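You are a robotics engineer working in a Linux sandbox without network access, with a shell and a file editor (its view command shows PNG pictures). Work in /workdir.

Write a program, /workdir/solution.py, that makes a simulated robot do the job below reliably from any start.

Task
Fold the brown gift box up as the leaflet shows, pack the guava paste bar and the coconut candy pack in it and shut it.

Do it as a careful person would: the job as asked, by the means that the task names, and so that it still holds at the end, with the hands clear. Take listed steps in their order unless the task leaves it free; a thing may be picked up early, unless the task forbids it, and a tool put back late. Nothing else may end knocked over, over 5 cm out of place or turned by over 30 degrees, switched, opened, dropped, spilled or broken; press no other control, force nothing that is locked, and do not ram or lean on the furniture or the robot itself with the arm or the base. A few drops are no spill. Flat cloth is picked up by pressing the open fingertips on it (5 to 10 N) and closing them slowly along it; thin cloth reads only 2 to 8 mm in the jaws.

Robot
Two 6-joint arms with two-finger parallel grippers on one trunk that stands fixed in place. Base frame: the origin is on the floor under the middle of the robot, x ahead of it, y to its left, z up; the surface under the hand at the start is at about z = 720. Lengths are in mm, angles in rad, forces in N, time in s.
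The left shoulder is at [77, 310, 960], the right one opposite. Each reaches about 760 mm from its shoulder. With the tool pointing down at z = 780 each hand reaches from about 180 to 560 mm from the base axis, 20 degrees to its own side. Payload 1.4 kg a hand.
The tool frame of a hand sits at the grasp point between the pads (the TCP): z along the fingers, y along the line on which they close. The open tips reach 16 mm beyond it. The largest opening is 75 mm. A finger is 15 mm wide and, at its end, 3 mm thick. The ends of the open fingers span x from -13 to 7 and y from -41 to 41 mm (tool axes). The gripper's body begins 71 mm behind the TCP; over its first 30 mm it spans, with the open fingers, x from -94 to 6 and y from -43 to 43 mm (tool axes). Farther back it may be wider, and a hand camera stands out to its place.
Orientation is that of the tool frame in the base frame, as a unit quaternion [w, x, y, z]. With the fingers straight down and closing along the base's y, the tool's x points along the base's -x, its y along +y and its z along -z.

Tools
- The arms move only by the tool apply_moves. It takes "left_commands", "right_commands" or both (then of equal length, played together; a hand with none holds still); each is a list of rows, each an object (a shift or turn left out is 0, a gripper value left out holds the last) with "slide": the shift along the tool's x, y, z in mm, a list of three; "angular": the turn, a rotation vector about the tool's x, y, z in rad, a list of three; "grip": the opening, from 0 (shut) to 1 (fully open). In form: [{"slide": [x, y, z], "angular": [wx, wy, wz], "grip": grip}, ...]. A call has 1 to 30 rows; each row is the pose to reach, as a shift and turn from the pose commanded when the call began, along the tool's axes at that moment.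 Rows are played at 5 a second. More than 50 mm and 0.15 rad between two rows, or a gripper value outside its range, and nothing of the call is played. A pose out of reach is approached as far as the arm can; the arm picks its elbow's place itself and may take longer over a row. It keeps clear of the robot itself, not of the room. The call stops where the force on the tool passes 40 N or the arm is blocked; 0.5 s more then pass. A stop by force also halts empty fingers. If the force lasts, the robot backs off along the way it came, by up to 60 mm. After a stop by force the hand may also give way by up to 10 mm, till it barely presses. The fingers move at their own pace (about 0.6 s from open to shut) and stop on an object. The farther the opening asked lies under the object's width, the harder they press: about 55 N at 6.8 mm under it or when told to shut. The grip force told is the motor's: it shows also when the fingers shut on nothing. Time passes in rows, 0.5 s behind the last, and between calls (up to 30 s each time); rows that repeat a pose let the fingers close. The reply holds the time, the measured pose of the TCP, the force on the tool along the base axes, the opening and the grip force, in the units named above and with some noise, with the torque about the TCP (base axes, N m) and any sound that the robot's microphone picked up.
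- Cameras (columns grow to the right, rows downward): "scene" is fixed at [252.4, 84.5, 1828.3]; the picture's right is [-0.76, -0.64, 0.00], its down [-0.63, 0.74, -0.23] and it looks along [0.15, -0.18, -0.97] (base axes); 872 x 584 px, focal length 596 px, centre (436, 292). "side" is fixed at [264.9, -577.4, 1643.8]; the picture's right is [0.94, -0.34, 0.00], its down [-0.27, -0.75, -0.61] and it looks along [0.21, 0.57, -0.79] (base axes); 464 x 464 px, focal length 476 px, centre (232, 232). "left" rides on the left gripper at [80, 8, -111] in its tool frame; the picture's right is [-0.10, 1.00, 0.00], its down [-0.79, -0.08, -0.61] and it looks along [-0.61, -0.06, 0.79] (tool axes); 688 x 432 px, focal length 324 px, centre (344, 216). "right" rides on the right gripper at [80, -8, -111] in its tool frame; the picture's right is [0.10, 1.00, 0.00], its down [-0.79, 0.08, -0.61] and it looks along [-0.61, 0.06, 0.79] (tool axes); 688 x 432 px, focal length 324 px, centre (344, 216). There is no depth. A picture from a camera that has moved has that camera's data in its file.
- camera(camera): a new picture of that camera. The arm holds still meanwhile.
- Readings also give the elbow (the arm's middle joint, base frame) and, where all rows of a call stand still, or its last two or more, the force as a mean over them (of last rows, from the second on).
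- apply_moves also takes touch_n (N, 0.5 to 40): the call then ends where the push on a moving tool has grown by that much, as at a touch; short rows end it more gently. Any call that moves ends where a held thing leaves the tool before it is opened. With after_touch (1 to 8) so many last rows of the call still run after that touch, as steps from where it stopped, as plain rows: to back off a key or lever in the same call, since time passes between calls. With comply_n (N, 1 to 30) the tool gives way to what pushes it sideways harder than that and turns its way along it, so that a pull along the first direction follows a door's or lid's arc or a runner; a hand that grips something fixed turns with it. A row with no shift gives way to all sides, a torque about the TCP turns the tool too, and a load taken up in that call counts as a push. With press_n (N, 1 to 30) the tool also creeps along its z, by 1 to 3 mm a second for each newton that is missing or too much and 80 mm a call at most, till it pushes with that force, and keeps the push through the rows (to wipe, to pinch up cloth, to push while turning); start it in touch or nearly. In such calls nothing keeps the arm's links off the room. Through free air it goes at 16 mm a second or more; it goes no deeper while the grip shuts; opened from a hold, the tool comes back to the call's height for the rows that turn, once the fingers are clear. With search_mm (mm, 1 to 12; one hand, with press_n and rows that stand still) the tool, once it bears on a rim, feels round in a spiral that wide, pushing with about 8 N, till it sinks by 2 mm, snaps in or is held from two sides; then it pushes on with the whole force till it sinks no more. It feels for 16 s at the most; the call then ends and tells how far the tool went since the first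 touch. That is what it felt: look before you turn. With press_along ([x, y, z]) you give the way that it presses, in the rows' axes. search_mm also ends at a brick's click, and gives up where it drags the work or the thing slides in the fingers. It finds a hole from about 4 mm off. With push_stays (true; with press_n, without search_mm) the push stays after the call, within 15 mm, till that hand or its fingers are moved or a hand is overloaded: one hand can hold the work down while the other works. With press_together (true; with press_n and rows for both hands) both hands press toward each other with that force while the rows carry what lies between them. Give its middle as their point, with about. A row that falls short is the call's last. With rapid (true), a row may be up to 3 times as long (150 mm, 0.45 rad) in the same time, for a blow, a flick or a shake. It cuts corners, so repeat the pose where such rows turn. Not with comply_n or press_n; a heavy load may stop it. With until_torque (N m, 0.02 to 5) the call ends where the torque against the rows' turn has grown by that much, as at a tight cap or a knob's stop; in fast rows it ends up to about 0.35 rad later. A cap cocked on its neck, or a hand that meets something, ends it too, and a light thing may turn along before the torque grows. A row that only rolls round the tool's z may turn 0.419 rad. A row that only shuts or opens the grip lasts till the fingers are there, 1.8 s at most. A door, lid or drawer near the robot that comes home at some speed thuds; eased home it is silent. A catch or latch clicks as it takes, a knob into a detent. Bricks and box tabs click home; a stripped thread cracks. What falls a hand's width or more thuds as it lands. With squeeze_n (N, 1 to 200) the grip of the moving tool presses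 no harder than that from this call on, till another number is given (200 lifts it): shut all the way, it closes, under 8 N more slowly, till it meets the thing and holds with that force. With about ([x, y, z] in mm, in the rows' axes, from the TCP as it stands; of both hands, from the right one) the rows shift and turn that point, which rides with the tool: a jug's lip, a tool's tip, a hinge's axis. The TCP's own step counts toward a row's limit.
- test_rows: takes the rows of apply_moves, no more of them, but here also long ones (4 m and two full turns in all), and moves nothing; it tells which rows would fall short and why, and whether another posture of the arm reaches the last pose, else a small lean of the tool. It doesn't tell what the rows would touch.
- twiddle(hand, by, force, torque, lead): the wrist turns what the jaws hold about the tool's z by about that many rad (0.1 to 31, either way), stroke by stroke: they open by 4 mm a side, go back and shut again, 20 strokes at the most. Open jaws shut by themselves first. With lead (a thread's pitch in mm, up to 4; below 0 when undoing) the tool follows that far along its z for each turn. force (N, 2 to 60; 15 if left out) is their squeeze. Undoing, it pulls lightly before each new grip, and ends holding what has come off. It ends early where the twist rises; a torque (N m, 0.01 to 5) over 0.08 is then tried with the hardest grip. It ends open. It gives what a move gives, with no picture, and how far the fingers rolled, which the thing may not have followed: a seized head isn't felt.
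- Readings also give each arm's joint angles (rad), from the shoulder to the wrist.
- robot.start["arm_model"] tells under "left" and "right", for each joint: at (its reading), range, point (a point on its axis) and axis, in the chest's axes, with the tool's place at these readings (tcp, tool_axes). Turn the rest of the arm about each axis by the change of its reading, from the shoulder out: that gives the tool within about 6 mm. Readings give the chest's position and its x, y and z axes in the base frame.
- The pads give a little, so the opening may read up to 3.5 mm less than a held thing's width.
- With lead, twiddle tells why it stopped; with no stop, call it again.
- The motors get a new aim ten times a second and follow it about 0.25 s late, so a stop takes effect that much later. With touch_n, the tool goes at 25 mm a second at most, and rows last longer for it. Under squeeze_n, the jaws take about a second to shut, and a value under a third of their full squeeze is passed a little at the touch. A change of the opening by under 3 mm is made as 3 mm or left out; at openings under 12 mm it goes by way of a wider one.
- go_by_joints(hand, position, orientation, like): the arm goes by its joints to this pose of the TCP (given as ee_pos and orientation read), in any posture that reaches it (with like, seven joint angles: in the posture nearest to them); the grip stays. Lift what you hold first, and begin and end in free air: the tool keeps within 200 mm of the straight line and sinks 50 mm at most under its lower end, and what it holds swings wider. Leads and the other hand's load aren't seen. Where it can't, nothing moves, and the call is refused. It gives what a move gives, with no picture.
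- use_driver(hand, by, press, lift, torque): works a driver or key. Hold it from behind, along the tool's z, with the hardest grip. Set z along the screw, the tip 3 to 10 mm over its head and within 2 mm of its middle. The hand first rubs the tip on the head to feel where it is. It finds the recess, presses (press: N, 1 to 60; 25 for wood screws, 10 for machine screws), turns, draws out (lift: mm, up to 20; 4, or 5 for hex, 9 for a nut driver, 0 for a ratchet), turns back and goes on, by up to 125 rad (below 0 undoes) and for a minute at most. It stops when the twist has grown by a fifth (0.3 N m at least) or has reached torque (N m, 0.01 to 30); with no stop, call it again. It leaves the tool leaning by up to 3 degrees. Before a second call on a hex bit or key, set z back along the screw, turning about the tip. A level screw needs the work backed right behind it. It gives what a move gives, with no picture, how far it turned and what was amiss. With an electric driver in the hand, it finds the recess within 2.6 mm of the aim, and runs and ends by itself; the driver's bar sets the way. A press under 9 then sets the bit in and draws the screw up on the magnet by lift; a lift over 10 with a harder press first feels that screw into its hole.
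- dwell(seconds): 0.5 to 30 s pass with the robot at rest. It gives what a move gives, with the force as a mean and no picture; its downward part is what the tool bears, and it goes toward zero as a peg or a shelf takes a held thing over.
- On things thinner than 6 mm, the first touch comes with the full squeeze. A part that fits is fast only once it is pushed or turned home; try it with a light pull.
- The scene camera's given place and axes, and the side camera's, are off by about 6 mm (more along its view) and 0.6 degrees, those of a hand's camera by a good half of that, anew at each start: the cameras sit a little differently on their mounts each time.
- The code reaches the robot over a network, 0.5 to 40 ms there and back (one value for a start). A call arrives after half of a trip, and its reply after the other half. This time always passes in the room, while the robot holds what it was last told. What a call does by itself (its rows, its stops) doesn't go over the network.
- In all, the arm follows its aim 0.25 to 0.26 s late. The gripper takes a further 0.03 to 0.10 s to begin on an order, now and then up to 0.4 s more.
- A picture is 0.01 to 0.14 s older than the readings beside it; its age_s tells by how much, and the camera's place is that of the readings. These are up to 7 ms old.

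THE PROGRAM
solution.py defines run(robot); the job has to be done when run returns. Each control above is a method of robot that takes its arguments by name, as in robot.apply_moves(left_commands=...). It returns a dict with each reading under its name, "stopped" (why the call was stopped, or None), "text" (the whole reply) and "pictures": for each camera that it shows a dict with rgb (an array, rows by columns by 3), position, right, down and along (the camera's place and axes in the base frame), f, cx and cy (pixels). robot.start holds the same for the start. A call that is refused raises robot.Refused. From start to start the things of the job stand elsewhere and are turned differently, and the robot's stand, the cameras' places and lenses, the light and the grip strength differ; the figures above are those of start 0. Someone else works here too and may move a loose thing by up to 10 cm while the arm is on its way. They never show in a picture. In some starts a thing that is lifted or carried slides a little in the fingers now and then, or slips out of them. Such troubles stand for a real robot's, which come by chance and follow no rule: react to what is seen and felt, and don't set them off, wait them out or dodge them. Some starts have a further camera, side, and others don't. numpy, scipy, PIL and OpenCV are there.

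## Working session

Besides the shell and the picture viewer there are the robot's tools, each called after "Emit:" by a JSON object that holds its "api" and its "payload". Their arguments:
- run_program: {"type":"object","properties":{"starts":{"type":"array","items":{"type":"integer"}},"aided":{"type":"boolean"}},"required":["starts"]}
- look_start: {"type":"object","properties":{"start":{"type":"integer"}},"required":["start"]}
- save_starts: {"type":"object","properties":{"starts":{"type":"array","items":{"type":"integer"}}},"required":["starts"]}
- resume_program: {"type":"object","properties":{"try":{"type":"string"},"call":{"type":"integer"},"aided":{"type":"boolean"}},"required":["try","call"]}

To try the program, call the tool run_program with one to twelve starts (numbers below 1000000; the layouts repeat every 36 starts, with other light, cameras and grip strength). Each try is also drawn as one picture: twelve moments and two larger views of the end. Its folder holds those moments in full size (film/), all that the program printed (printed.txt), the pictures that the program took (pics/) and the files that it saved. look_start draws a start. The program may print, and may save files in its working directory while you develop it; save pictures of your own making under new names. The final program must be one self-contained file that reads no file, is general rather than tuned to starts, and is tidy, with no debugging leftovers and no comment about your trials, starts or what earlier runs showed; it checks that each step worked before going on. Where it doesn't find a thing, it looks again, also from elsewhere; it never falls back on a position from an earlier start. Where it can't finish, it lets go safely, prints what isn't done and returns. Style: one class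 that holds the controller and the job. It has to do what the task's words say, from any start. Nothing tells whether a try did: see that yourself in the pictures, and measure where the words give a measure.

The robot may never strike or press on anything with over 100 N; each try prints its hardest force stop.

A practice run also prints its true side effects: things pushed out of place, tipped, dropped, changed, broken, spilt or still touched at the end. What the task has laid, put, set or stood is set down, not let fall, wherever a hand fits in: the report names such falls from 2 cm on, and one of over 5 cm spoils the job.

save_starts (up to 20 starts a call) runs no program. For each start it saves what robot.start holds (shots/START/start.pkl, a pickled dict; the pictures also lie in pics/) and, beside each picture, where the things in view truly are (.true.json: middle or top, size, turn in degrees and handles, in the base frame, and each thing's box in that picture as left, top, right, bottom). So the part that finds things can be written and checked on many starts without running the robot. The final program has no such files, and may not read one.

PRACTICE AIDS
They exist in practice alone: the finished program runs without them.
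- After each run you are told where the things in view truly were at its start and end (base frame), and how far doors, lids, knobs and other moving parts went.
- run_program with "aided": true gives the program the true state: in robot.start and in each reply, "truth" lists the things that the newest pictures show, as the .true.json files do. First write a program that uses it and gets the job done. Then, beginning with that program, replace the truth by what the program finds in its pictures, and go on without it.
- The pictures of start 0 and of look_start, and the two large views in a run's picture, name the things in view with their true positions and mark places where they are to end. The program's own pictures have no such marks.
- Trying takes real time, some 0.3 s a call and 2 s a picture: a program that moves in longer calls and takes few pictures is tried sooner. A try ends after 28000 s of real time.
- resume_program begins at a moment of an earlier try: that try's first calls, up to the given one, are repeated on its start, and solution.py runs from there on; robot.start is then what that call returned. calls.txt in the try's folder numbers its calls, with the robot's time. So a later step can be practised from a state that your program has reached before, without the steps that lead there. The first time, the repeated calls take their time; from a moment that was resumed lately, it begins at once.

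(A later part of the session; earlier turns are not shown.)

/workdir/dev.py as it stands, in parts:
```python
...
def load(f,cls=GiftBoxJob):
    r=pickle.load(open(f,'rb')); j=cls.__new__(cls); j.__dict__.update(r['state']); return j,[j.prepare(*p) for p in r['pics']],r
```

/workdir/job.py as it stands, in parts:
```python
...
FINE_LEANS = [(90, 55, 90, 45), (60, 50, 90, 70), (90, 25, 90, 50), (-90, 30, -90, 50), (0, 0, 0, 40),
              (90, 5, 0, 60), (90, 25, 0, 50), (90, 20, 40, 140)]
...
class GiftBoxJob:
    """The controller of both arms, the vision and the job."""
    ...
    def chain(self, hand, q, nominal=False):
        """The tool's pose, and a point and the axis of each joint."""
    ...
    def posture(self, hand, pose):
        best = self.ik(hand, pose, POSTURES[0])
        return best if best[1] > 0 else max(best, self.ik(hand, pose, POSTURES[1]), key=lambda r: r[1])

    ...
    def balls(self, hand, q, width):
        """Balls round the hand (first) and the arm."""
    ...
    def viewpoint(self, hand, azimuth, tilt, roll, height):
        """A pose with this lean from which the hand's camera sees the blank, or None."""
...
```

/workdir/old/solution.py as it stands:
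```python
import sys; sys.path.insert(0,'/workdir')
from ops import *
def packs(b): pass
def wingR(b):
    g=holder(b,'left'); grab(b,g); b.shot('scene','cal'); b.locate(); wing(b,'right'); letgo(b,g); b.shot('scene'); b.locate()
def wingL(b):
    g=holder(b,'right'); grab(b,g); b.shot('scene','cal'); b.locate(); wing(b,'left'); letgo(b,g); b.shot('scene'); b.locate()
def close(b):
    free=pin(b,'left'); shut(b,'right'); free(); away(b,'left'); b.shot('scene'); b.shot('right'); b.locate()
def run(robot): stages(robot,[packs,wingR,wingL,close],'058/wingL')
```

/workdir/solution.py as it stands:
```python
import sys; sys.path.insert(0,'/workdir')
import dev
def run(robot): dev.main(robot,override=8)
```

```bash
cd /workdir && ls runs | tail -12; ls runs/063_start15 runs/063_start15/film; cat runs/063_start15/log.txt | cut -c1-260
```

```text
060_start15
061_start15
062_start0
062_start24
062_start26
062_start7
063_start0
063_start15
063_start18
063_start24
063_start26
063_start7
runs/063_start15:
calls.txt
film
film.png
log.txt
pics
printed.txt
rec
solution.py

runs/063_start15/film:
00_0s.png
01_75s.png
02_219s.png
03_321s.png
04_422s.png
05_496s.png
06_612s.png
07_679s.png
08_719s.png
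09_742s.png
10_830s.png
11_871s.png
  0    0 ck 0
  0    0 ## find the blank cpu 0
  3    4   obs explore/calibrate [363.  -81.4 -96.9]  err[ 2.8 -4.9 -0.9] 
 18   22    tips left [1.9 3.8 2.5]
 34   43    tips right [-2.6 -1.3  4.3]
 36   47   obs explore/calibrate [363.  -81.4 -96.9]  err[ 2.8 -4.9 -0.9] 
 36   47    adjust 0s l0.3 l2.2 l0.7 l0.6 l0.8 r1.4 r1.4 r0.9 r1.3 r1.3 s11.2
 36   47     left [-0.3 -0.2 -0.3  0.7 -1.8  3.9] [ 0.1  0.8 -2.3] [-0.1 -0.4  0. ] [ 0.  0. -0.] [-0.  -0.  -0.1]
 36   47     right [-0.7 -0.4  0.1  1.5 -0.3  0.8] [ 0.6 -1.2 -2.5] [ 0.2 -0.6 -0.1] [ 0.1 -0.  -0. ] [-0.3 -0.1  0.1]
 36   47     box err [ 4.8 -7.6 -1. ] scene [ 0.4 -1.9 15.8] [ 0.4 -0.   0. ]
 36   47    table {'front': 160.0, 'sides': [-676.0, 536.0], 'leaflet': [640.0, -292.0, 344.0]}
 36   47 ck 36
 36   47   ## move the guava paste bar aside cpu 6
 38   51    pack guava left 0.63 [301.  323.2 124.8] err[-9.  -0.8 -0.2]
 52   68   obs place_blank/park [352.2 -80.4 -97. ]  err[-8.  -3.9 -1. ] 
 52   68 ## turn the blank cpu 7
 55   75   obs place_blank/stroke/look_again [352.1 -80.3 -97. ]  err[-8.9 -4.3 -0.5] 
 60   88   obs place_blank/stroke [ 365.6  -25.1 -147. ]  err[-7.9 -4.2 -0.4] 
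 60   88 ## turn the blank cpu 8
 63   92   obs place_blank/stroke/look_again [ 365.5  -25.3 -147. ]  err[-8.  -4.6 -0.5] 
 68  103   obs place_blank/stroke [ 378.7    6.6 -175.7]  err[-8.  -4.7 -0.6] 
 68  103 ck 68
 68  103 ## calibrate the arms cpu 9
 69  103   obs calibrate [ 378.7    6.6 -175.7]  err[-8.  -4.7 -0.6] 
114  158   obs calibrate [ 378.8    6.6 -175.7]  err[-8.2 -4.4 -0.7] 
114  158    adjust 1s l1.7 l1.8 l2.7 l1.9 l1.1 l0.7 l1.7 r2.1 r1.0 r1.5 r0.6 r0.8 r0.4 r2.4 s2.6
114  158     left [-0.1 -0.4 -0.1  0.7 -2.2  4.2] [ 0.8  2.9 -1.7] [ 0.2 -0.3  0. ] [-0.1  0.  -0.2] [-0.  -0.3 -0.1]
114  158     right [-0.5 -0.5 -0.1  1.9 -0.6  1. ] [ 0.4 -3.7 -2.7] [-0.  -0.4 -0.1] [ 0.  -0.  -0.2] [-0.2 -0.3  0.1]
114  158     box err [10.1  3.9 -0.6] scene [ 1.  -2.7 16.9] [ 0.4 -0.  -0. ]
114  158 ck 114
114  158 ## fold the front panel cpu 15
118  167   obs pinch_up/look_again [ 377.6    6.7 -175.7] r[ 0.8 -0.   0.9] err[-9.2 -4.6 -0.6] 
128  190   obs pinch_up [ 378.3    2.1 -175.4] l[-0.2  0.3  0.5] r[0.4 1.6 1.3] err[-9.5 -5.  -0.5] 
128  190 ck 128
128  190 ## fold the tuck panel cpu 16
132  193   obs pinch_up/look_again [ 378.3    2.1 -175.4] r[1.1 0.3 2.6] err[-9.5 -5.  -0.5] 
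142  213   obs pinch_up [ 377.3    4.5 -175.7] l[-0.2  0.3  0.5] r[0.3 1.  0.8] err[-9.6 -4.9 -0.6] tuck=20(+3)
142  213 ck 142
142  213 ## fold the back panel cpu 18
147  219   obs raise_back/look_again [ 377.2    4.7 -175.7] l[0.  0.3 0. ] r[ 0.5 -0.2  0.3] err[-9.5 -4.8 -0.6] front=24 tuck=20
159  253   obs raise_back [ 377.1    4.5 -175.8] l[0.3 1.1 0.3] r[0.1 0.9 2.9] err[-9.4 -5.  -0.7] Lbe=-10 Rbe=-10 front=24 back=84 tuck=18
159  253 ck 159
159  253 ## fold the right back ear panel cpu 20
162  257   obs hold_box/grip_wall/look_again [ 377.1    4.4 -175.8] l[0.4 0.1 0.4] err[-9.4 -5.1 -0.7] Lbe=-10 front=24 back=84 tuck=18(-5)
174  279   obs fold_ear/hold_box/release_box [ 443.2   -4.5 -122.3] l[2.3 1.8 1.5] err[-9.3 -6.  -0.3] Rbe=-10 tuck=18
177  285   obs hold_box/grip_wall/look_again [ 442.8   -4.5 -122.2] l[-0.1  1.3  1.1] err[-9.5 -5.9 -0.6] Lbe=-10 front=45 back=78 tuck=18(-3)
187  301   obs fold_ear/hold_box [422.7   1.9 -89.3] r[ 0.8 -0.8  3.2] err[-9.1 -5.6 -0.7] Lbe=-10 front=89 back=76 tuck=18
190  303   obs fold_ear/look_again [422.7   1.7 -89.3] r[ 1.6 -1.6  1.8] err[-9.1 -5.8 -0.7] Lbe=-10 Rbe=-10 front=89 back=76
199  322   obs fold_ear [422.6   1.6 -89.3] r[ 0.5 -1.3  2.4] err[-9.2 -5.9 -0.7] Lbe=-10 Rbe=90 front=90 back=71
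199  322 ck 199
199  322 ## fold the right front ear panel cpu 23
202  326   obs fold_ear/look_again [422.7   1.9 -89.4] r[ 1.8 -0.6 -1. ] err[-9.1 -5.6 -0.8] Lbe=-10 Rbe=90 front=90 back=71
211  346   obs fold_ear [422.5   1.6 -89.3] r[ 0.7 -1.2  2.8] err[-9.3 -6.1 -0.5] Lbe=-10 Rfe=89 Rbe=90 front=90 back=71
211  346 ck 211
211  346 ## lock the right side wall cpu 25
214  349   obs build_side/raise_side/look_again [422.6   1.7 -89.3] r[ 0.7 -2.8 -1. ] err[-9.1 -6.  -0.6] Lbe=-10 Rfe=89 front=90 back=71
227  379   obs build_side/raise_side/look_again [418.5   7.1 -88.7] r[ 1.1 -0.7  0.7] err[-9.  -5.6 -0.4] Lbe=-9 Rfe=89 front=91 back=84
241  400    !! ['stopped in row 3 (right hand): the held thing left the tool; the commanded pose is now the measured one']
242  403    !! ['stopped in row 9 (right hand): the held thing left the tool; the commanded pose is now the measured one']
243  405    !! ['stopped in row 6 (right hand): the held thing left the tool; the commanded pose is now the measured one']
252  427    !! ['heard: click']
255  431   obs build_side [425.4   4.4 -89.5] r[-3.3  0.6  0.1] err[-6.1 -5.6 -0.6] Rstrip=95(-7) Rinner=84(+8) Lbe=-9 Rfe=89 front=89 back=88
255  431 ck 255
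255  431 ## fold the left back ear panel cpu 26
260  438   obs fold_ear/hold_box/release_box [422.1   6.5 -87.5] l[ 2.7  0.4 -0.1] err[-5.4 -5.  -0.5] Router=90 Rstrip=95(-7) Rinner=84(+8) Lbe=-9 Rfe=89 Rbe=89
263  442   obs hold_box/grip_wall/look_again [420.6   6.4 -87.6] r[-1.3  3.2 -1.2] err[-6.9 -4.9 -0.5] Router=90 Rstrip=95(-7) Rinner=84(+8) Rfe=89 Rbe=89 front=89 back=88 tuck=18
270  450   obs fold_ear/hold_box [417.4   6.5 -87. ] l[ 2.1 -0.6  0.3] err[-7.1 -5.   0.1] Router=90 Rstrip=95(-7) Rinner=84(+8) Rfe=90 Rbe=89 front=90 back=88 tuck=18
273  452   obs fold_ear/look_again [416.9   5.8 -87.1] l[-1.  -0.7  2.9] err[-7.6 -5.7  0.1] Router=90 Rstrip=95(-7) Rinner=84(+8) Lbe=-9 Rfe=90 Rbe=89 front=90 back=88
282  472   obs fold_ear [416.6   6.4 -87.1] l[ 1.8 -0.5  0.8] err[-8.  -4.9  0.1] Router=90 Rstrip=95(-7) Rinner=85(+7) Lbe=84 Rfe=90 Rbe=89 front=90 back=89 tuck=18
282  472 ck 282
282  472 ## fold the left front ear panel cpu 28
285  476   obs fold_ear/look_again [417.    5.2 -87. ] l[ 0.6  0.1 -0.7] err[-7.5 -6.3  0.2] Router=90 Rstrip=95(-7) Rinner=85(+7) Rfe=90 Rbe=89 front=90 back=89
294  496   obs fold_ear [416.5   6.6 -87.1] l[ 1.7 -0.3  1. ] err[-8.  -4.7  0.1] Lfe=92(-5) Router=90 Rstrip=95(-7) Rinner=85(+7) Lbe=84 Rfe=90 Rbe=89 front=90 back=89 tuck=18
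294  496 ck 294
294  496 ## lock the left side wall cpu 29
297  499   obs build_side/raise_side/look_again [416.3   5.9 -87.1] l[-0.3 -2.3  0. ] err[-8.2 -5.4  0. ] Lfe=92(-4) Router=90 Rstrip=95(-7) Rinner=85(+7) Rfe=90 Rbe=89 front=90 back=89
313  526    !! ['stopped in row 3 (left hand): the held thing left the tool; the commanded pose is now the measured one']
314  529    !! ['stopped in row 9 (left hand): the held thing left the tool; the commanded pose is now the measured one']
315  531    !! ['stopped in row 5 (left hand): the held thing left the tool; the commanded pose is now the measured one']
316  533    !! ['stopped in row 5 (left hand): the held thing left the tool; the commanded pose is now the measured one']
325  556    !! ['heard: click']
328  559   obs build_side [418.3   2.7 -87.6] l[1.7 0.6 1.5] err[-8.2 -4.6 -0.5] Lstrip=95(-7) Lfe=89 Linner=84(+8) Router=90 Rstrip=95(-7) Rinner=85(+7) Rfe=89 Rbe=89 front=89 back=89
328  559 ck 328
328  559 ## fold the tuck panel cpu 30
331  563   obs fold_tuck/look_again [418.6   2.  -87.5] l[-1.   2.2  2.2] err[-8.  -5.3 -0.4] Lfe=89 Router=90 Rstrip=95(-7) Rinner=85(+7) Rfe=89 Rbe=89 front=89 back=89 tuck=18
341  585   obs fold_tuck [416.5   2.6 -87.9] l[1.2 0.  0.7] err[-10.   -4.7  -0.8] Lstrip=95(-7) Lfe=89 Linner=84(+8) Router=90 Rstrip=95(-7) Rinner=85(+7) Rfe=89 Rbe=89 front=89 back=89 lid=-28
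341  585 ck 341
341  585 ## pack the guava paste bar cpu 33
346  594   obs pack/release_box [417.1   2.5 -87.7] r[-1.4  0.3  1.1] err[-9.9 -5.5 -0.7] Lstrip=95(-7) Lfe=89 Linner=84(+8) Louter=90 Router=90 Rstrip=95(-7) Rinner=85(+7) Lbe=89 Rfe=89 Rbe=89
348  596    pack guava left 0.46 [326.8 367.1   3.3] err[-0.2  9.1  3.3]
354  609    SETBACK the guava paste bar is not in the fingers in ['pack', 'pick', 'carry_pack', 'check_hold']
359  612   obs back_off [417.2   2.5 -87.8] l[0.  0.1 1.5] r[-1.7  0.2  0.6] err[-9.8 -5.5 -0.8] Lstrip=95(-7) Lfe=89 Linner=84(+8) Louter=90 Router=90 Rstrip=95(-7) Rinner=85(+7) Lbe=89 Rfe=89 Rbe=89
359  612 ## pack the guava paste bar cpu 39
361  619    pack guava left 0.70 [322.2 353.4   0.2] err[-4.8 -4.6  0.2]
370  632   obs pack/look_again [418.1   2.6 -88. ] l[ 0.3 -0.3  0.6] err[-8.6 -5.1 -0.5] Lstrip=95(-7) Lfe=89 Linner=84(+8) Louter=90 Rstrip=95(-7) Lbe=89 front=90 back=89 lid=-28 tuck=62(-3)
381  647   obs pack [418.4   3.7 -86.9] l[ 1.3 -0.1  1.6] err[-9.1 -5.3 -0.9] Lstrip=95(-7) Lfe=89 Linner=84(+8) Louter=90 Router=90 Rstrip=95(-7) Rinner=85(+7) Lbe=89 Rfe=89 Rbe=89
381  647 ck 381
381  647 ## pack the coconut candy pack cpu 40
383  650    pack cocon right 0.63 [ 305.3 -428.   150. ] err[-11.7  -3.   -1. ]
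392  664   obs pack/look_again [418.7   3.7 -86.5] r[-1.  -0.4  0.6] err[-8.9 -5.3  0. ] Lstrip=95(-7) Router=90 Rstrip=95(-7) Rinner=85(+7) Rfe=89 Rbe=89 front=90 back=89 lid=-28 tuck=60(-3)
403  679   obs pack [418.3   3.6 -86.8] r[-1.2 -0.1  1.4] err[-9.2 -5.4 -0.8] Lstrip=95(-7) Lfe=89 Linner=84(+8) Louter=90 Router=90 Rstrip=95(-7) Rinner=85(+7) Lbe=89 Rfe=89 Rbe=89
403  679 ck 403
403  679 ## fold the right wing panel cpu 42
406  682   obs hold_box/grip_wall/look_again [418.7   3.3 -87. ] l[0.1 0.7 1.4] err[-8.8 -5.7 -0.4] Lstrip=95(-7) Lfe=89 Linner=84(+8) Louter=90 Rstrip=95(-7) Lbe=89 Rfe=89 front=90 back=89 lid=-28 tuck=61(+3)
413  690   obs fold_wing/hold_box [417.6   3.1 -86.6] r[-0.4 -0.7  1.1] err[-9.  -5.6 -0.3] Lstrip=95(-7) Lfe=90 Linner=85(+7) Louter=90 Rstrip=95(-7) Rinner=85(+7) Lbe=89 Rfe=90 front=90 back=89 lid=-27
416  694   obs fold_wing/look_again [417.1   3.2 -86.4] r[ 1.9 -1.9  1.9] err[-9.4 -5.6 -0.1] Lstrip=95(-7) Lfe=90 Linner=85(+7) Louter=90 Rinner=85(+7) Lbe=89 Rfe=90 front=90 back=89 lid=-27
435  719   obs fold_wing [417.4   3.3 -86.5] r[-0.5  0.2  1.6] err[-9.  -5.7  0. ] Lstrip=95(-7) Lfe=90 Linner=85(+7) Louter=90 Rstrip=95(-7) Rinner=85(+7) Lbe=90 Rfe=90 front=90 back=90 lid=-27
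435  719 ck 435
435  719 ## fold the left wing panel cpu 44
440  727   obs fold_wing/hold_box/release_box [417.1   3.7 -86.4] l[ 1.2 -0.6  1.6] err[-8.9 -5.3 -0.4] Lstrip=95(-7) Lfe=90 Linner=85(+7) Louter=90 Router=90 Rstrip=95(-7) Rinner=85(+7) Lbe=90 Rfe=90 Rbe=90 Rwing=97
443  731   obs hold_box/grip_wall/look_again [416.4   4.2 -86.6] r[0.2 0.3 1.6] err[-10.2  -4.8  -0.1] Lstrip=95(-7) Lfe=90 Router=90 Rstrip=95(-7) Rinner=85(+7) Rfe=90 Rbe=90 front=90 back=90 Rwing=97 lid=-27 tuck=61(-3)
450  739   obs fold_wing/hold_box [413.5   3.9 -87. ] l[ 0.4 -0.3  1.4] err[-9.1 -4.7 -0.4] Lstrip=95(-7) Lfe=90 Linner=85(+7) Router=90 Rstrip=95(-7) Rinner=85(+7) Rfe=90 Rbe=90 front=90 back=90 Rwing=97 lid=-27
453  742   obs fold_wing/look_again [412.5   3.9 -87.2] l[-1.5 -0.6  1.9] err[-10.1  -4.7  -0.6] Lfe=90 Linner=85(+7) Router=90 Rstrip=95(-7) Rinner=85(+7) Rfe=90 Rbe=90 front=90 back=90 Rwing=97 lid=-27
472  767   obs fold_wing [413.    3.7 -87. ] l[ 0.3 -0.1  1.1] err[-9.6 -4.2 -0.4] Lstrip=95(-7) Lfe=90 Linner=85(+7) Router=90 Rstrip=95(-7) Rinner=85(+7) Rfe=90 Rbe=90 front=90 back=90 Rwing=97 lid=-26
472  767 ck 472
472  767 ## shut the lid cpu 47
477  776   obs shut_lid/release_box [413.9   3.4 -86.8] r[-1.9  1.1  2.2] err[-8.6 -5.1 -0.8] Lstrip=95(-7) Lfe=90 Linner=85(+7) Louter=90 Router=90 Rstrip=95(-7) Rinner=85(+7) Lbe=90 Rfe=90 Rbe=90 Rwing=97 Lwing=97
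480  780   obs shut_lid/look_again [413.5   3.3 -86.6] l[-0.3  1.2  2.2] err[-9.1 -5.5 -0.3] Lstrip=95(-7) Lfe=90 Linner=85(+7) Louter=90 Rstrip=95(-7) Lbe=90 front=90 back=90 Rwing=97 Lwing=97 lid=-26(+3) tuck=61(-3)
486  788   obs shut_lid/look_again [413.6   3.2 -86.8] r[-0.   0.3  3.1] err[-9.  -5.6 -0.5] Lstrip=95(-7) Lfe=90 Linner=84(+8) Louter=90 Rstrip=95(-7) Lbe=90 front=90 back=90 Rwing=97 Lwing=97 lid=-26 tuck=61(-3)
509  821   obs shut_lid [412.3   3.3 -86.6] l[ 0.8 -0.2  3.1] r[-0.2  0.2  3.3] err[-10.7  -5.7  -0.6] Lstrip=95(-7) Lfe=90 Linner=84(+8) Louter=90 Router=90 Rstrip=94(-6) Rinner=85(+7) Lbe=90 Rfe=89 Rbe=90 Rwing=93 Lwing=97
509  821 ## shut the lid cpu 54
512  830   obs shut_lid/look_again [412.3   3.3 -86.8] l[1.4 1.  1.9] err[-10.7  -5.4  -0.7] Lstrip=95(-7) Lfe=90 Linner=84(+8) Louter=90 Rstrip=94(-6) Lbe=90 front=89 back=91 Rwing=93 Lwing=97 lid=83 tuck=96(+8) OVERRIDE
518  838   obs shut_lid/look_again [412.2   3.4 -86.8] r[0.2 0.5 3.5] err[-11.   -5.5  -0.8] Lstrip=95(-7) Lfe=90 Linner=84(+8) Louter=90 Rstrip=94(-6) Rinner=85(+7) Lbe=90 front=89 Rwing=93 Lwing=97 lid=83 tuck=96
541  871   obs shut_lid [396.4  -1.2 -97. ] l[ 0.9 -0.3  2.6] r[-1.  -1.2  3.4] err[-10.1  -4.7  -0. ] Lstrip=95(-7) Lfe=89 Linner=84(+8) Louter=90 Router=90 Rstrip=94(-6) Rinner=85(+7) Lbe=90 Rfe=89 Rbe=90 Rwing=93 Lwing=97
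541  871 END cpu 58
```

View /workdir/runs/063_start15/film.png

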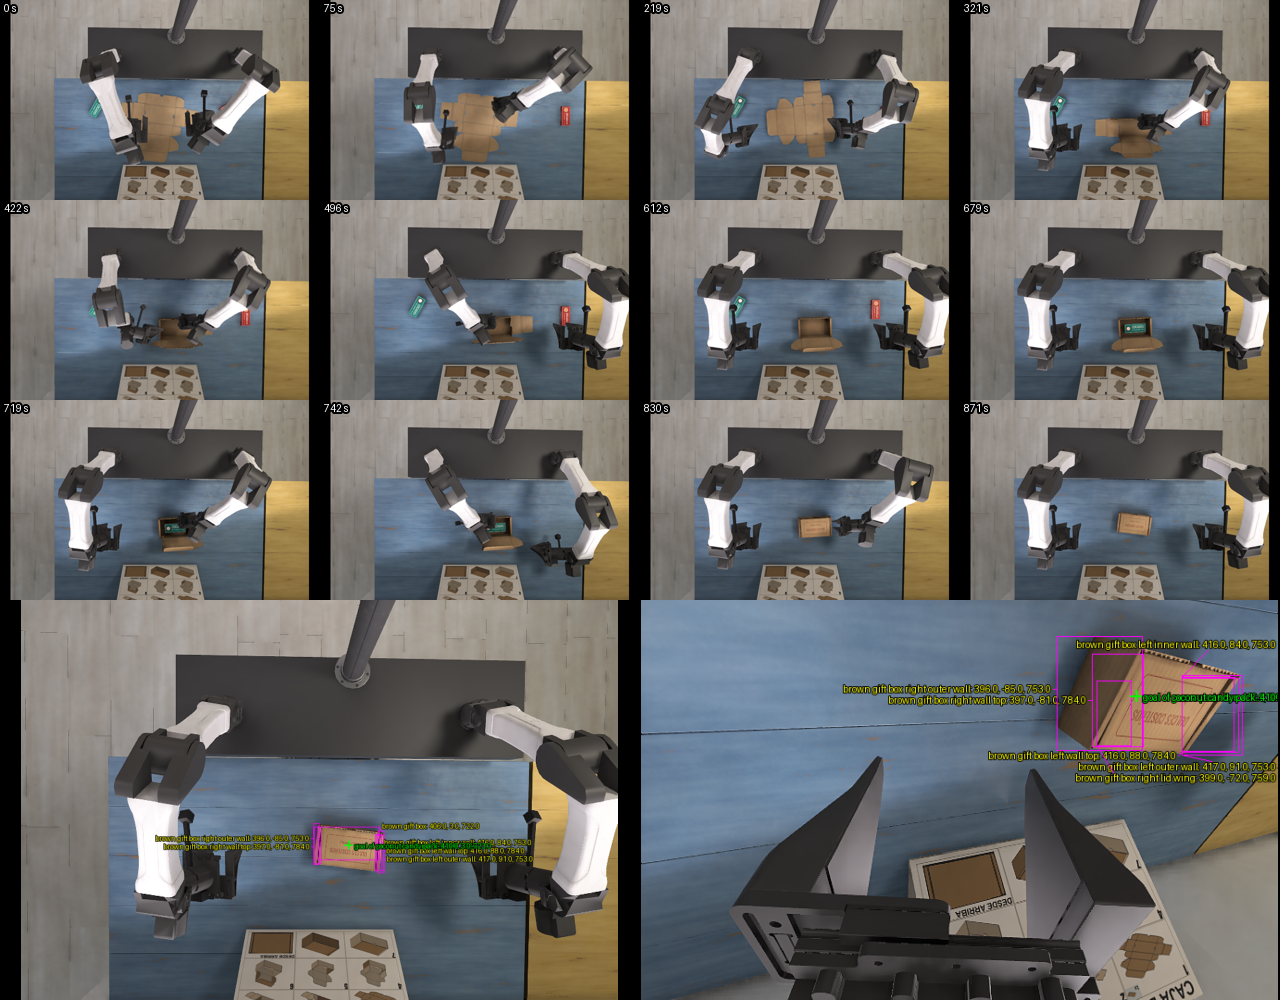

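```bash
cd /workdir && cat runs/063_start15/log.txt | sed -n '/509  821/,$p' | cut -c200-420; cat runs/063_start15/printed.txt; for s in 0 24 26; do echo == $s; grep -n -B3 -A3 'reach' runs/063_start$s/log.txt | cut -c1-330; done
```

```text
 Rbe=90 Rwing=93 Lwing=97

3 tuck=96(+8) OVERRIDE
 lid=83 tuck=96
 Rbe=90 Rwing=93 Lwing=97

Trying again to pack the guava paste bar: the guava paste bar is not in the fingers.
The box is folded, packed and shut.
== 0
46-158  250   obs raise_back/look_again [383.8  -6.3  -4. ] l[-2.3 -0.2  0.2] r[-0.2  0.4  0.1] err[ 1.  -1.6 -0.1] front=26 tuck=21
47-160  256    !! ['the left forearm leant on something, up to 11 N', 'stopped in row 5 (left hand): the arm was blocked; the commanded pose is now the measured one']
48-160  256    SETBACK a move was stopped: stopped in row 5 (left hand): the arm was blocked; the commanded pose is now the measured one in ['on_flat', 'raise_back', 'move', 'move_hands', 'play']
49:161  258    !! ['left hand out of reach, approached as far as the arm can: row 7 (row 7: joint 4 at its end (1 is at the shoulder); short by 10.0 mm and 0.0 rad)']
50:162  259    !! ['left hand out of reach, approached as far as the arm can: row 5 (row 5: joint 4 at its end (1 is at the shoulder); short by 14.0 mm and 0.0 rad)']
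51-162  259 END cpu 27
== 24
25- 84  126 ck 84
26- 84  126 ## calibrate the arms cpu 10
27- 85  126   obs calibrate [ 375.7    6.1 -175.8]  err[ 3.7 -1.9 -0.3] 
28:108  156    !! ["right hand out of reach, approached as far as the arm can: row 10 (row 10: the arm would meet the robot's body; short by 20.0 mm and 0.052 rad)"]
29:108  156    SETBACK a move was stopped: out of reach in ['calibrate', 'travel', 'play']
30-112  159   obs back_off [ 375.7    6.1 -175.8] l[ 1.1 -3.3 -2.1] r[-2.1  1.   2. ] err[ 3.7 -1.9 -0.4] 
31-112  159 ## calibrate the arms cpu 19
32-113  159   obs calibrate [ 375.7    6.2 -175.8]  err[ 3.7 -1.8 -0.3] 
33:136  195    !! ["right hand out of reach, approached as far as the arm can: row 10 (row 10: the arm would meet the robot's body; short by 17.0 mm and 0.052 rad)"]
34:136  195    SETBACK a move was stopped: out of reach in ['calibrate', 'travel', 'play']
35-140  198   obs back_off [ 375.7    6.1 -175.9] l[ 0.9 -3.5 -2.1] r[-2.4  1.   1.5] err[ 3.7 -1.9 -0.4] 
36-140  198 ## calibrate the arms cpu 28
37-141  198   obs calibrate [ 375.7    6.2 -175.8]  err[ 3.7 -1.8 -0.3] 
38:164  235    !! ["right hand out of reach, approached as far as the arm can: row 10 (row 10: the arm would meet the robot's body; short by 21.0 mm and 0.052 rad)"]
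39:164  235    SETBACK a move was stopped: out of reach in ['calibrate', 'travel', 'play']
40-168  238   obs back_off [ 375.7    6.1 -175.9] l[ 1.2 -3.2 -2.2] r[-2.4  0.9  1.7] err[ 3.7 -1.9 -0.4] 
41-171  238   obs let_go/back_off [ 375.7    6.1 -175.9] l[ 1.2 -3.3 -2.3] r[-2.6  1.   1.8] err[ 3.7 -1.9 -0.4] 
42-171  238 END cpu 41
== 26
36-111  183 ck 111
37-111  183 ## calibrate the arms cpu 20
38-112  183   obs calibrate [426.5  22.2   3.5]  err[0.2 2.8 0.6] 
39:113  186    !! ["left hand out of reach, approached as far as the arm can: row 10 (row 10: the arm would meet the robot's body; short by 11.0 mm and 0.035 rad)"]
40:113  186    SETBACK a move was stopped: out of reach in ['calibrate', 'travel', 'play']
41:114  188    !! ["left hand out of reach, approached as far as the arm can: row 5 (row 5: the arm would meet the robot's body; short by 15.0 mm and 0.0 rad)"]
42-118  190   obs let_go/back_off [426.5  22.3   3.5] l[1.6 0.6 1.2] r[-0.1 -2.6 -1.1] err[0.2 2.8 0.7] 
43-118  190 END cpu 27
```

```bash
cd /workdir && cat > t1.py <<'E'
import pickle,glob,sys
from dev import *
def ck(f):
    c=pickle.load(open(f,'rb')); j=GiftBoxJob.__new__(GiftBoxJob); j.__dict__.update(c['state']); return j,c
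for f,hand in (('runs/063_start24/rec/ck84.pkl','right'),('runs/063_start26/rec/ck111.pkl','left'),('runs/063_start15/rec/ck68.pkl','right')):
    j,c=ck(f); print(f,j.table)
    for e in FINE_LEANS:
        p=j.viewpoint(hand,*e)
        if p is None: print(e,None); continue
        q,m=j.posture(hand,p); b=j.balls(hand,q,75); _,pts,_=j.chain(hand,q)
        r=np.hypot(b[:,0],b[:,1])-b[:,3]
        print(e,p[:3,3],q,'m%.2f'%m,'minr',r.min().round(),b[r.argmin()],'elbow',pts[2],'wrist',pts[3],pts[4])
E
python t1.py; sed -n 105,110p runs/063_start24/calls.txt | cut -c1-300; sed -n 110,116p runs/063_start26/calls.txt | cut -c1-300; grep -h "meet the robot" runs/*/log.txt runs/*/printed.txt | head -20 | cut -c1-200
```

```text
runs/063_start24/rec/ck84.pkl {'front': np.float64(216.0), 'sides': (np.float64(-668.0), np.float64(532.0)), 'leaflet': (np.float64(680.0), np.float64(-300.0), np.float64(164.0))}
(90, 55, 90, 45) None
(60, 50, 90, 70) [ 292.9 -105.5  799.6] [ 0.3  0.4  2.8 -0.7  1.   1. ] m0.13 minr 202.0 [ 175.5 -142.9  876.1   24. ] elbow [ 168.8 -267.1 1208.6] wrist [ 220.8 -251.8  962.3] [ 295.8 -229.1  932.5]
(90, 25, 90, 50) [318.8 -62.6 783.6] [0.5 0.5 2.1 0.3 1.2 0.6] m0.85 minr 237.0 [ 235.8 -112.9  891.4   24. ] elbow [ 196.1 -224.7 1189.1] wrist [ 348.3 -140.6 1006.4] [ 396.5 -114.   943.1]
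(-90, 30, -90, 50) [354.  -54.9 783. ] [0.8 1.1 1.  1.4 1.9 0.8] m0.11 minr 214.0 [ 190.7 -174.3 1038.2   44. ] elbow [ 246.8 -118.9 1077.3] wrist [417.4  48.  995.6] [424.2  53.9 912.2]
(0, 0, 0, 40) [333.4 -30.6 775. ] [0.7 0.8 1.6 0.8 1.6 0.7] m0.74 minr 224.0 [ 170.5 -207.1 1088.3   44. ] elbow [ 216.  -167.6 1152.4] wrist [ 377.1  -30.3 1015.3] [407.4  -4.9 941.3]
(90, 5, 0, 60) [386.7 -94.9 794.9] [ 0.6  0.7  1.7  0.7  1.5 -0.9] m0.77 minr 235.0 [ 166.2 -224.5 1100.4   44. ] elbow [ 209.1 -193.  1170.5] wrist [ 383.3  -67.4 1038.3] [418.6 -42.3 966.5]
(90, 25, 0, 50) [ 389.  -149.8  783.6] [ 0.4  0.5  2.   0.4  1.2 -1.2] m0.80 minr 259.0 [ 102.6 -285.1  999.    44. ] elbow [ 200.1 -248.8 1192.8] wrist [ 377.8 -184.  1026. ] [ 425.6 -166.7  959.3]
(90, 20, 40, 140) [ 313.6 -167.4  874.1] [ 0.4  0.2  2.1  0.8  1.2 -0.5] m0.73 minr 258.0 [ 113.  -279.9 1177.8   44. ] elbow [ 119.1 -277.5 1221.3] wrist [ 332.8 -195.8 1115.3] [ 378.4 -178.5 1047.1]
runs/063_start26/rec/ck111.pkl {'front': np.float64(360.0), 'sides': (np.float64(-568.0), np.float64(636.0)), 'leaflet': (np.float64(832.0), np.float64(-288.0), np.float64(372.0))}
(90, 55, 90, 45) None
(60, 50, 90, 70) [296.6 108.1 799.6] [ 0.3  0.4  2.8 -0.7  1.   1. ] m0.14 minr 207.0 [179.2 145.6 876.1  24. ] elbow [ 169.8  271.1 1208.2] wrist [224.7 254.3 962.6] [299.7 232.  932.4]
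(90, 25, 90, 50) [363.7  89.6 783.6] [0.4 0.6 1.9 0.4 1.2 0.4] m1.01 minr 260.0 [106.5 284.6 995.9  44. ] elbow [ 222.8  236.5 1176.3] wrist [ 395.7  164.8 1007.2] [443.6 145.  941.3]
(-90, 30, -90, 50) [380.3  71.1 783. ] [0.7 1.2 0.9 1.4 2.  0.8] m0.10 minr 226.0 [ 170.5  209.1 1013.2   44. ] elbow [ 261.3  129.6 1066.6] wrist [443.9 -29.6 996.2] [452.2 -36.3 913. ]
(0, 0, 0, 40) [377.9  57.8 775. ] [0.6 0.8 1.5 0.8 1.6 0.6] m0.70 minr 241.0 [ 160.8  235.9 1049.8   44. ] elbow [ 240.4  181.2 1139.7] wrist [ 421.7   57.6 1015.3] [454.5  35.5 941.3]
(90, 5, 0, 60) [432.3 125.8 794.9] [ 0.5  0.7  1.6  0.8  1.5 -1.1] m0.71 minr 251.0 [ 133.2  263.5 1025.6   44. ] elbow [ 235.1  206.4 1157.1] wrist [ 429.4   98.  1038.4] [466.7  77.3 966.1]
(90, 25, 0, 50) [434.7 182.1 783.6] [ 0.2  0.6  1.8  0.6  1.1 -1.3] m0.68 minr 265.0 [ 84.2 297.2 959.8  44. ] elbow [ 230.2  262.5 1176.9] wrist [ 426.9  214.7 1026.5] [472.8 203.4 957.2]
(90, 20, 40, 140) [354.3 204.5 874.1] [ 0.2  0.3  2.   0.8  1.2 -0.6] m0.67 minr 265.0 [ 84.2 297.5 959.8  44. ] elbow [ 150.8  283.  1214.9] wrist [ 376.8  231.2 1115.7] [ 420.9  221.  1045.1]
runs/063_start15/rec/ck68.pkl {'front': np.float64(160.0), 'sides': (np.float64(-676.0), np.float64(536.0)), 'leaflet': (np.float64(640.0), np.float64(-292.0), np.float64(344.0))}
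(90, 55, 90, 45) None
(60, 50, 90, 70) [ 293.7 -103.8  799.6] [ 0.3  0.3  2.8 -0.7  1.   1. ] m0.15 minr 202.0 [ 176.2 -141.3  876.1   24. ] elbow [ 162.7 -269.1 1206.8] wrist [ 221.5 -250.7  962.2] [ 296.4 -227.3  932.6]
(90, 25, 90, 50) [318.8 -61.4 783.6] [0.5 0.5 2.1 0.3 1.2 0.6] m0.88 minr 237.0 [ 235.8 -111.7  891.4   24. ] elbow [ 193.4 -226.1 1185.8] wrist [ 348.3 -139.6 1006.5] [ 396.4 -112.9  943.2]
(-90, 30, -90, 50) [353.6 -54.2 783. ] [0.8 1.1 1.  1.4 1.9 0.8] m0.11 minr 213.0 [ 188.  -175.7 1032.7   44. ] elbow [ 244.7 -119.8 1070.2] wrist [417.1  48.6 995.7] [423.9  54.5 912.3]
(0, 0, 0, 40) [333.1 -29.6 775. ] [0.7 0.8 1.6 0.8 1.6 0.7] m0.75 minr 224.0 [ 167.6 -208.5 1084.6   44. ] elbow [ 213.7 -168.6 1148. ] wrist [ 376.9  -29.3 1015.3] [407.1  -3.9 941.4]
(90, 5, 0, 60) [389.2 -98.1 794.9] [ 0.6  0.7  1.7  0.7  1.5 -1. ] m0.78 minr 236.0 [ 164.3 -227.2 1096.8   44. ] elbow [ 208.2 -195.9 1166.4] wrist [ 385.9  -70.7 1038.4] [421.4 -46.1 966.5]
(90, 25, 0, 50) [ 391.7 -155.2  783.6] [ 0.3  0.5  2.   0.5  1.2 -1.2] m0.78 minr 260.0 [  99.1 -287.7  996.3   44. ] elbow [ 199.1 -252.7 1189. ] wrist [ 381.  -189.2 1026.1] [ 428.5 -172.7  959. ]
(90, 20, 40, 140) [ 315.4 -166.   874.1] [ 0.4  0.2  2.1  0.8  1.2 -0.5] m0.75 minr 259.0 [ 113.  -280.6 1174.6   44. ] elbow [ 119.8 -277.9 1218. ] wrist [ 334.6 -194.6 1115.3] [ 380.2 -177.  1047.1]
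105 150.6 s dwell
106 150.6 s camera
107 153.9 s apply_moves
108 156.5 s apply_moves
109 158.8 s apply_moves
110 158.8 s camera
110 183.0 s apply_moves
111 183.1 s camera
112 183.4 s camera
113 186.3 s apply_moves
114 187.8 s apply_moves
115 190.5 s apply_moves
116 190.6 s camera
   !! ["right hand out of reach, approached as far as the arm can: row 6 (row 6: the arm would meet the robot's body; short by 3.0 mm and 0.017 rad)"]
   !! ["right hand out of reach, approached as far as the arm can: row 1 (row 1: the arm would meet the robot's body; short by 5.0 mm and 0.0 rad)"]
   !! ["right hand out of reach, approached as far as the arm can: row 1 (row 1: the arm would meet the robot's body; short by 3.0 mm and 0.0 rad)"]
   !! ["right hand out of reach, approached as far as the arm can: row 1 (row 1: the arm would meet the robot's body; short by 3.0 mm and 0.0 rad)"]
(-150, 0, 0, 0, 725) x 250 the arm would meet the robot's body j5 [ 294. -150.  981.] cam [ 170. -158.  852.] [0.57, 0.48, 2.33, 0.33, 1.57, 0.57]
(-150, 0, 0, 0, 800) x 160 the arm would meet the robot's body j5 [ 204. -150. 1056.] cam [  80. -158.  927.] [0.81, -0.0, 2.54, 0.6, 1.57, 0.81]
(-150, 0, 0, -90, 725) x 220 the arm would meet the robot's body j5 [ 220. -106.  981.] cam [ 228. -230.  852.] [0.88, 0.42, 2.45, 0.27, 1.57, -0.69]
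(-150, 0, 0, -90, 800) x 210 the arm would meet the robot's body j5 [ 210. -106. 1056.] cam [ 218. -230.  927.] [0.91, 0.13, 2.39, 0.62, 1.57, -0.66]
(-150, 0, 20, 0, 725) x 298 the arm would meet the robot's body j5 [ 260. -162.  982.] cam [ 180. -158.  817.] [0.6, 0.4, 2.48, -0.03, 1.77, 0.58]
(-150, 0, 20, 0, 800) x 188 the arm would meet the robot's body j5 [ 158. -162. 1059.] cam [  70. -158.  892.] [0.95, -0.17, 2.68, 0.43, 1.85, 0.92]
(-150, 0, 45, 0, 725) x 291 the arm would meet the robot's body j5 [ 166. -181.  947.] cam [ 145. -158.  758.] [0.84, 0.45, 2.83, -0.73, 2.13, 0.67]
(-150, 0, 45, 0, 800) x 331 the arm would meet the robot's body j5 [ 200. -179. 1019.] cam [ 185. -158.  833.] [0.71, 0.06, 2.69, -0.26, 2.05, 0.55]
(-150, 0, 45, -80, 725) x 311 the arm would meet the robot's body j5 [ 168. -136.  924.] cam [ 217. -230.  811.] [0.99, 0.62, 2.67, -0.65, 2.2, -0.58]
(-150, 0, 45, -80, 800) x 251 the arm would meet the robot's body j5 [ 120. -129. 1005.] cam [ 157. -230.  886.] [1.23, 0.13, 2.72, -0.03, 2.3, -0.29]
(-150, 0, 60, 0, 725) x 353 the arm would meet the robot's body j5 [ 175. -190.  900.] cam [ 203. -158.  719.] [0.76, 0.77, 2.79, -1.32, 2.21, 0.45]
(-150, 0, 60, 0, 800) x 333 the arm would meet the robot's body j5 [ 159. -191.  977.] cam [ 183. -158.  794.] [0.83, 0.2, 2.88, -0.81, 2.26, 0.5]
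(0, 30, 30, 0, 725) x 217 the arm would meet the robot's body j5 [159. -55. 972.] cam [106. -73. 795.] [1.19, 0.49, 2.4, -0.17, 1.88, 0.59]
(0, 60, 45, 0, 725) x 251 the arm would meet the robot's body j5 [ 173. -128.  937.] cam [ 184. -131.  758.] [0.99, 0.55, 2.64, -0.83, 1.53, -0.04]
(0, 60, 45, 0, 800) x 231 the arm would meet the robot's body j5 [ 156. -130. 1012.] cam [ 164. -131.  833.] [1.06, 0.13, 2.66, -0.43, 1.58, 0.01]
(0, 90, 30, 0, 725) x 190 the arm would meet the robot's body j5 [174. -83. 971.] cam [ 198. -133.  795.] [1.09, 0.45, 2.48, -0.26, 1.34, -0.43]
```

```bash
cd /workdir && f=$(grep -l "meet the robot's body j5" runs/*/log.txt runs/*/printed.txt); echo $f; for x in $f; do cat $x | cut -c1-170 | head -60; done; d=$(dirname $(echo $f | cut -d' ' -f1)); cat $d/solution.py | head -40
```

```text
runs/009_start15/log.txt
(-150, 0, 0, 0, 725) x 250 the arm would meet the robot's body j5 [ 294. -150.  981.] cam [ 170. -158.  852.] [0.57, 0.48, 2.33, 0.33, 1.57, 0.57]
(-150, 0, 0, 0, 800) x 160 the arm would meet the robot's body j5 [ 204. -150. 1056.] cam [  80. -158.  927.] [0.81, -0.0, 2.54, 0.6, 1.57, 0.81]
(-150, 0, 0, -90, 725) x 220 the arm would meet the robot's body j5 [ 220. -106.  981.] cam [ 228. -230.  852.] [0.88, 0.42, 2.45, 0.27, 1.57, -0.69]
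(-150, 0, 0, -90, 800) x 210 the arm would meet the robot's body j5 [ 210. -106. 1056.] cam [ 218. -230.  927.] [0.91, 0.13, 2.39, 0.62, 1.57, -0.66]
(-150, 0, 20, 0, 725) x 298 the arm would meet the robot's body j5 [ 260. -162.  982.] cam [ 180. -158.  817.] [0.6, 0.4, 2.48, -0.03, 1.77, 0.58]
(-150, 0, 20, 0, 800) x 188 the arm would meet the robot's body j5 [ 158. -162. 1059.] cam [  70. -158.  892.] [0.95, -0.17, 2.68, 0.43, 1.85, 0.92]
(-150, 0, 45, 0, 725) x 291 the arm would meet the robot's body j5 [ 166. -181.  947.] cam [ 145. -158.  758.] [0.84, 0.45, 2.83, -0.73, 2.13, 0.67]
(-150, 0, 45, 0, 800) x 331 the arm would meet the robot's body j5 [ 200. -179. 1019.] cam [ 185. -158.  833.] [0.71, 0.06, 2.69, -0.26, 2.05, 0.55]
(-150, 0, 45, -80, 725) x 311 the arm would meet the robot's body j5 [ 168. -136.  924.] cam [ 217. -230.  811.] [0.99, 0.62, 2.67, -0.65, 2.2, -0.58]
(-150, 0, 45, -80, 800) x 251 the arm would meet the robot's body j5 [ 120. -129. 1005.] cam [ 157. -230.  886.] [1.23, 0.13, 2.72, -0.03, 2.3, -0.29]
(-150, 0, 60, 0, 725) x 353 the arm would meet the robot's body j5 [ 175. -190.  900.] cam [ 203. -158.  719.] [0.76, 0.77, 2.79, -1.32, 2.21, 0.45]
(-150, 0, 60, 0, 800) x 333 the arm would meet the robot's body j5 [ 159. -191.  977.] cam [ 183. -158.  794.] [0.83, 0.2, 2.88, -0.81, 2.26, 0.5]
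   !! ['right hand out of reach, approached as far as the arm can: row 7 (row 7: the arm would meet the other arm; short by 23.0 mm and 0.105 rad)']
(0, 30, 30, 0, 725) x 217 the arm would meet the robot's body j5 [159. -55. 972.] cam [106. -73. 795.] [1.19, 0.49, 2.4, -0.17, 1.88, 0.59]
(0, 30, 30, 0, 800) x 377 the arm would meet the other arm j5 [ 305.  -52. 1045.] cam [266. -73. 870.] [0.79, 0.49, 1.95, 0.19, 1.7, 0.23]
(0, 60, 45, 0, 725) x 251 the arm would meet the robot's body j5 [ 173. -128.  937.] cam [ 184. -131.  758.] [0.99, 0.55, 2.64, -0.83, 1.53, -0.04]
(0, 60, 45, 0, 800) x 231 the arm would meet the robot's body j5 [ 156. -130. 1012.] cam [ 164. -131.  833.] [1.06, 0.13, 2.66, -0.43, 1.58, 0.01]
(0, 90, 30, 0, 725) x 190 the arm would meet the robot's body j5 [174. -83. 971.] cam [ 198. -133.  795.] [1.09, 0.45, 2.48, -0.26, 1.34, -0.43]
(0, 90, 30, 0, 800) x 200 the arm would meet the robot's body j5 [ 184.  -82. 1046.] cam [ 208. -133.  870.] [1.06, 0.18, 2.39, 0.11, 1.32, -0.46]
(-100, 90, 45, 0, 725) x 210 the arm would meet the robot's body j5 [ 180. -218.  950.] cam [ 218. -246.  758.] [0.6, 0.42, 2.89, -0.68, 0.95, -0.8]
(-100, 90, 45, 0, 800) x 210 the arm would meet the robot's body j5 [ 180. -218. 1024.] cam [ 218. -246.  833.] [0.6, -0.12, 2.83, -0.08, 0.95, -0.8]
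(-100, 90, 20, 90, 725) x 250 the arm would meet the robot's body j5 [ 282. -169.  969.] cam [ 170. -151.  842.] [0.53, 0.48, 2.42, 0.05, 1.27, 0.56]
(-100, 90, 20, 90, 800) x 190 the arm would meet the robot's body j5 [ 221. -172. 1044.] cam [ 110. -151.  917.] [0.67, 0.03, 2.57, 0.31, 1.3, 0.7]
(-300, 0, 30, 0, 725) x 260 joint 3 at its end (1 is at the shoulder) j5 [ 170. -300.  969.] cam [ 127. -308.  795.] [0.0, 0.2, 3.03, -0.62, 1.57, 0.0]
(-300, 0, 30, 0, 800) x 330 the arm would meet the robot's body j5 [ 240. -300. 1044.] cam [ 197. -308.  870.] [0.0, -0.07, 2.67, 0.02, 1.57, 0.0]
(-300, 0, 0, 0, 725) x 270 the arm would meet the robot's body j5 [ 314. -300.  981.] cam [ 190. -308.  852.] [0.0, 0.43, 2.44, 0.28, 1.57, 0.0]
(-300, 0, 0, 0, 800) x 220 the arm would meet the robot's body j5 [ 264. -300. 1056.] cam [ 140. -308.  927.] [0.0, -0.02, 2.55, 0.6, 1.57, 0.0]
   !! ['right hand out of reach, approached as far as the arm can: row 7 (row 7: the arm would meet the other arm; short by 24.0 mm and 0.0 rad)']
(50, 0, 0, 0, 725) x 230 the arm would meet the other arm j5 [274.  50. 981.] cam [150.  42. 852.] [1.02, 0.82, 1.66, 0.65, 1.57, 1.02]
(50, 0, 0, 0, 800) x 310 the arm would meet the other arm j5 [ 354.   50. 1056.] cam [230.  42. 927.] [0.87, 0.85, 1.28, 1.01, 1.57, 0.87]
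import sys; sys.path.insert(0,'/workdir')
from lib import *
def run(robot):
    b=Bot(robot); h='right'; rec=[]
    for (y,az,tilt,roll) in ((-150,0,0,0),(-150,0,0,-90),(-150,0,20,0),(-150,0,45,0),(-150,0,45,-80),(-150,0,60,0),(0,30,30,0),(0,60,45,0),(0,90,30,0),(-100,90,45,0),(-100,90,20,90),(-300,0,30,0),(-300,0,0,0),(50,0,0,0)):
      for z in(725,800):
        R=lean(az,tilt,roll); x0=360+200*np.sin(np.radians(tilt))*np.cos(np.radians(az))
        M=tipT(R,(x0,y,z)); 
        if z==725:
            b.move(h,tipT(R,(x0,y,860)),v=45)
        rows=[]
        Ms=[tipT(R,(x0-10*i,y,z)) for i in range(30)]
        for M in Ms:
            D=np.linalg.inv(b.rcmd[h])@M; rows.append({'slide':D[:3,3].tolist(),'angular':rv(D[:3,:3]).tolist()})
        t=robot.test_rows(right_commands=rows)['text']
        import re
        m=re.search(r'\(row (\d+): ([^;]*)',t)
        if m:
            i=int(m.group(1))-1; q=b.ik(h,Ms[i])[0]; P=b.kin[h].chain(q)[2]
            b.say((y,az,tilt,roll,z),'x',round(x0-10*i),m.group(2),'j5',P[3].round(0),'cam',at(Ms[i],(80,-8,-111)).round(0),q.round(2).tolist())
        else: b.say((y,az,tilt,roll,z),t)
```

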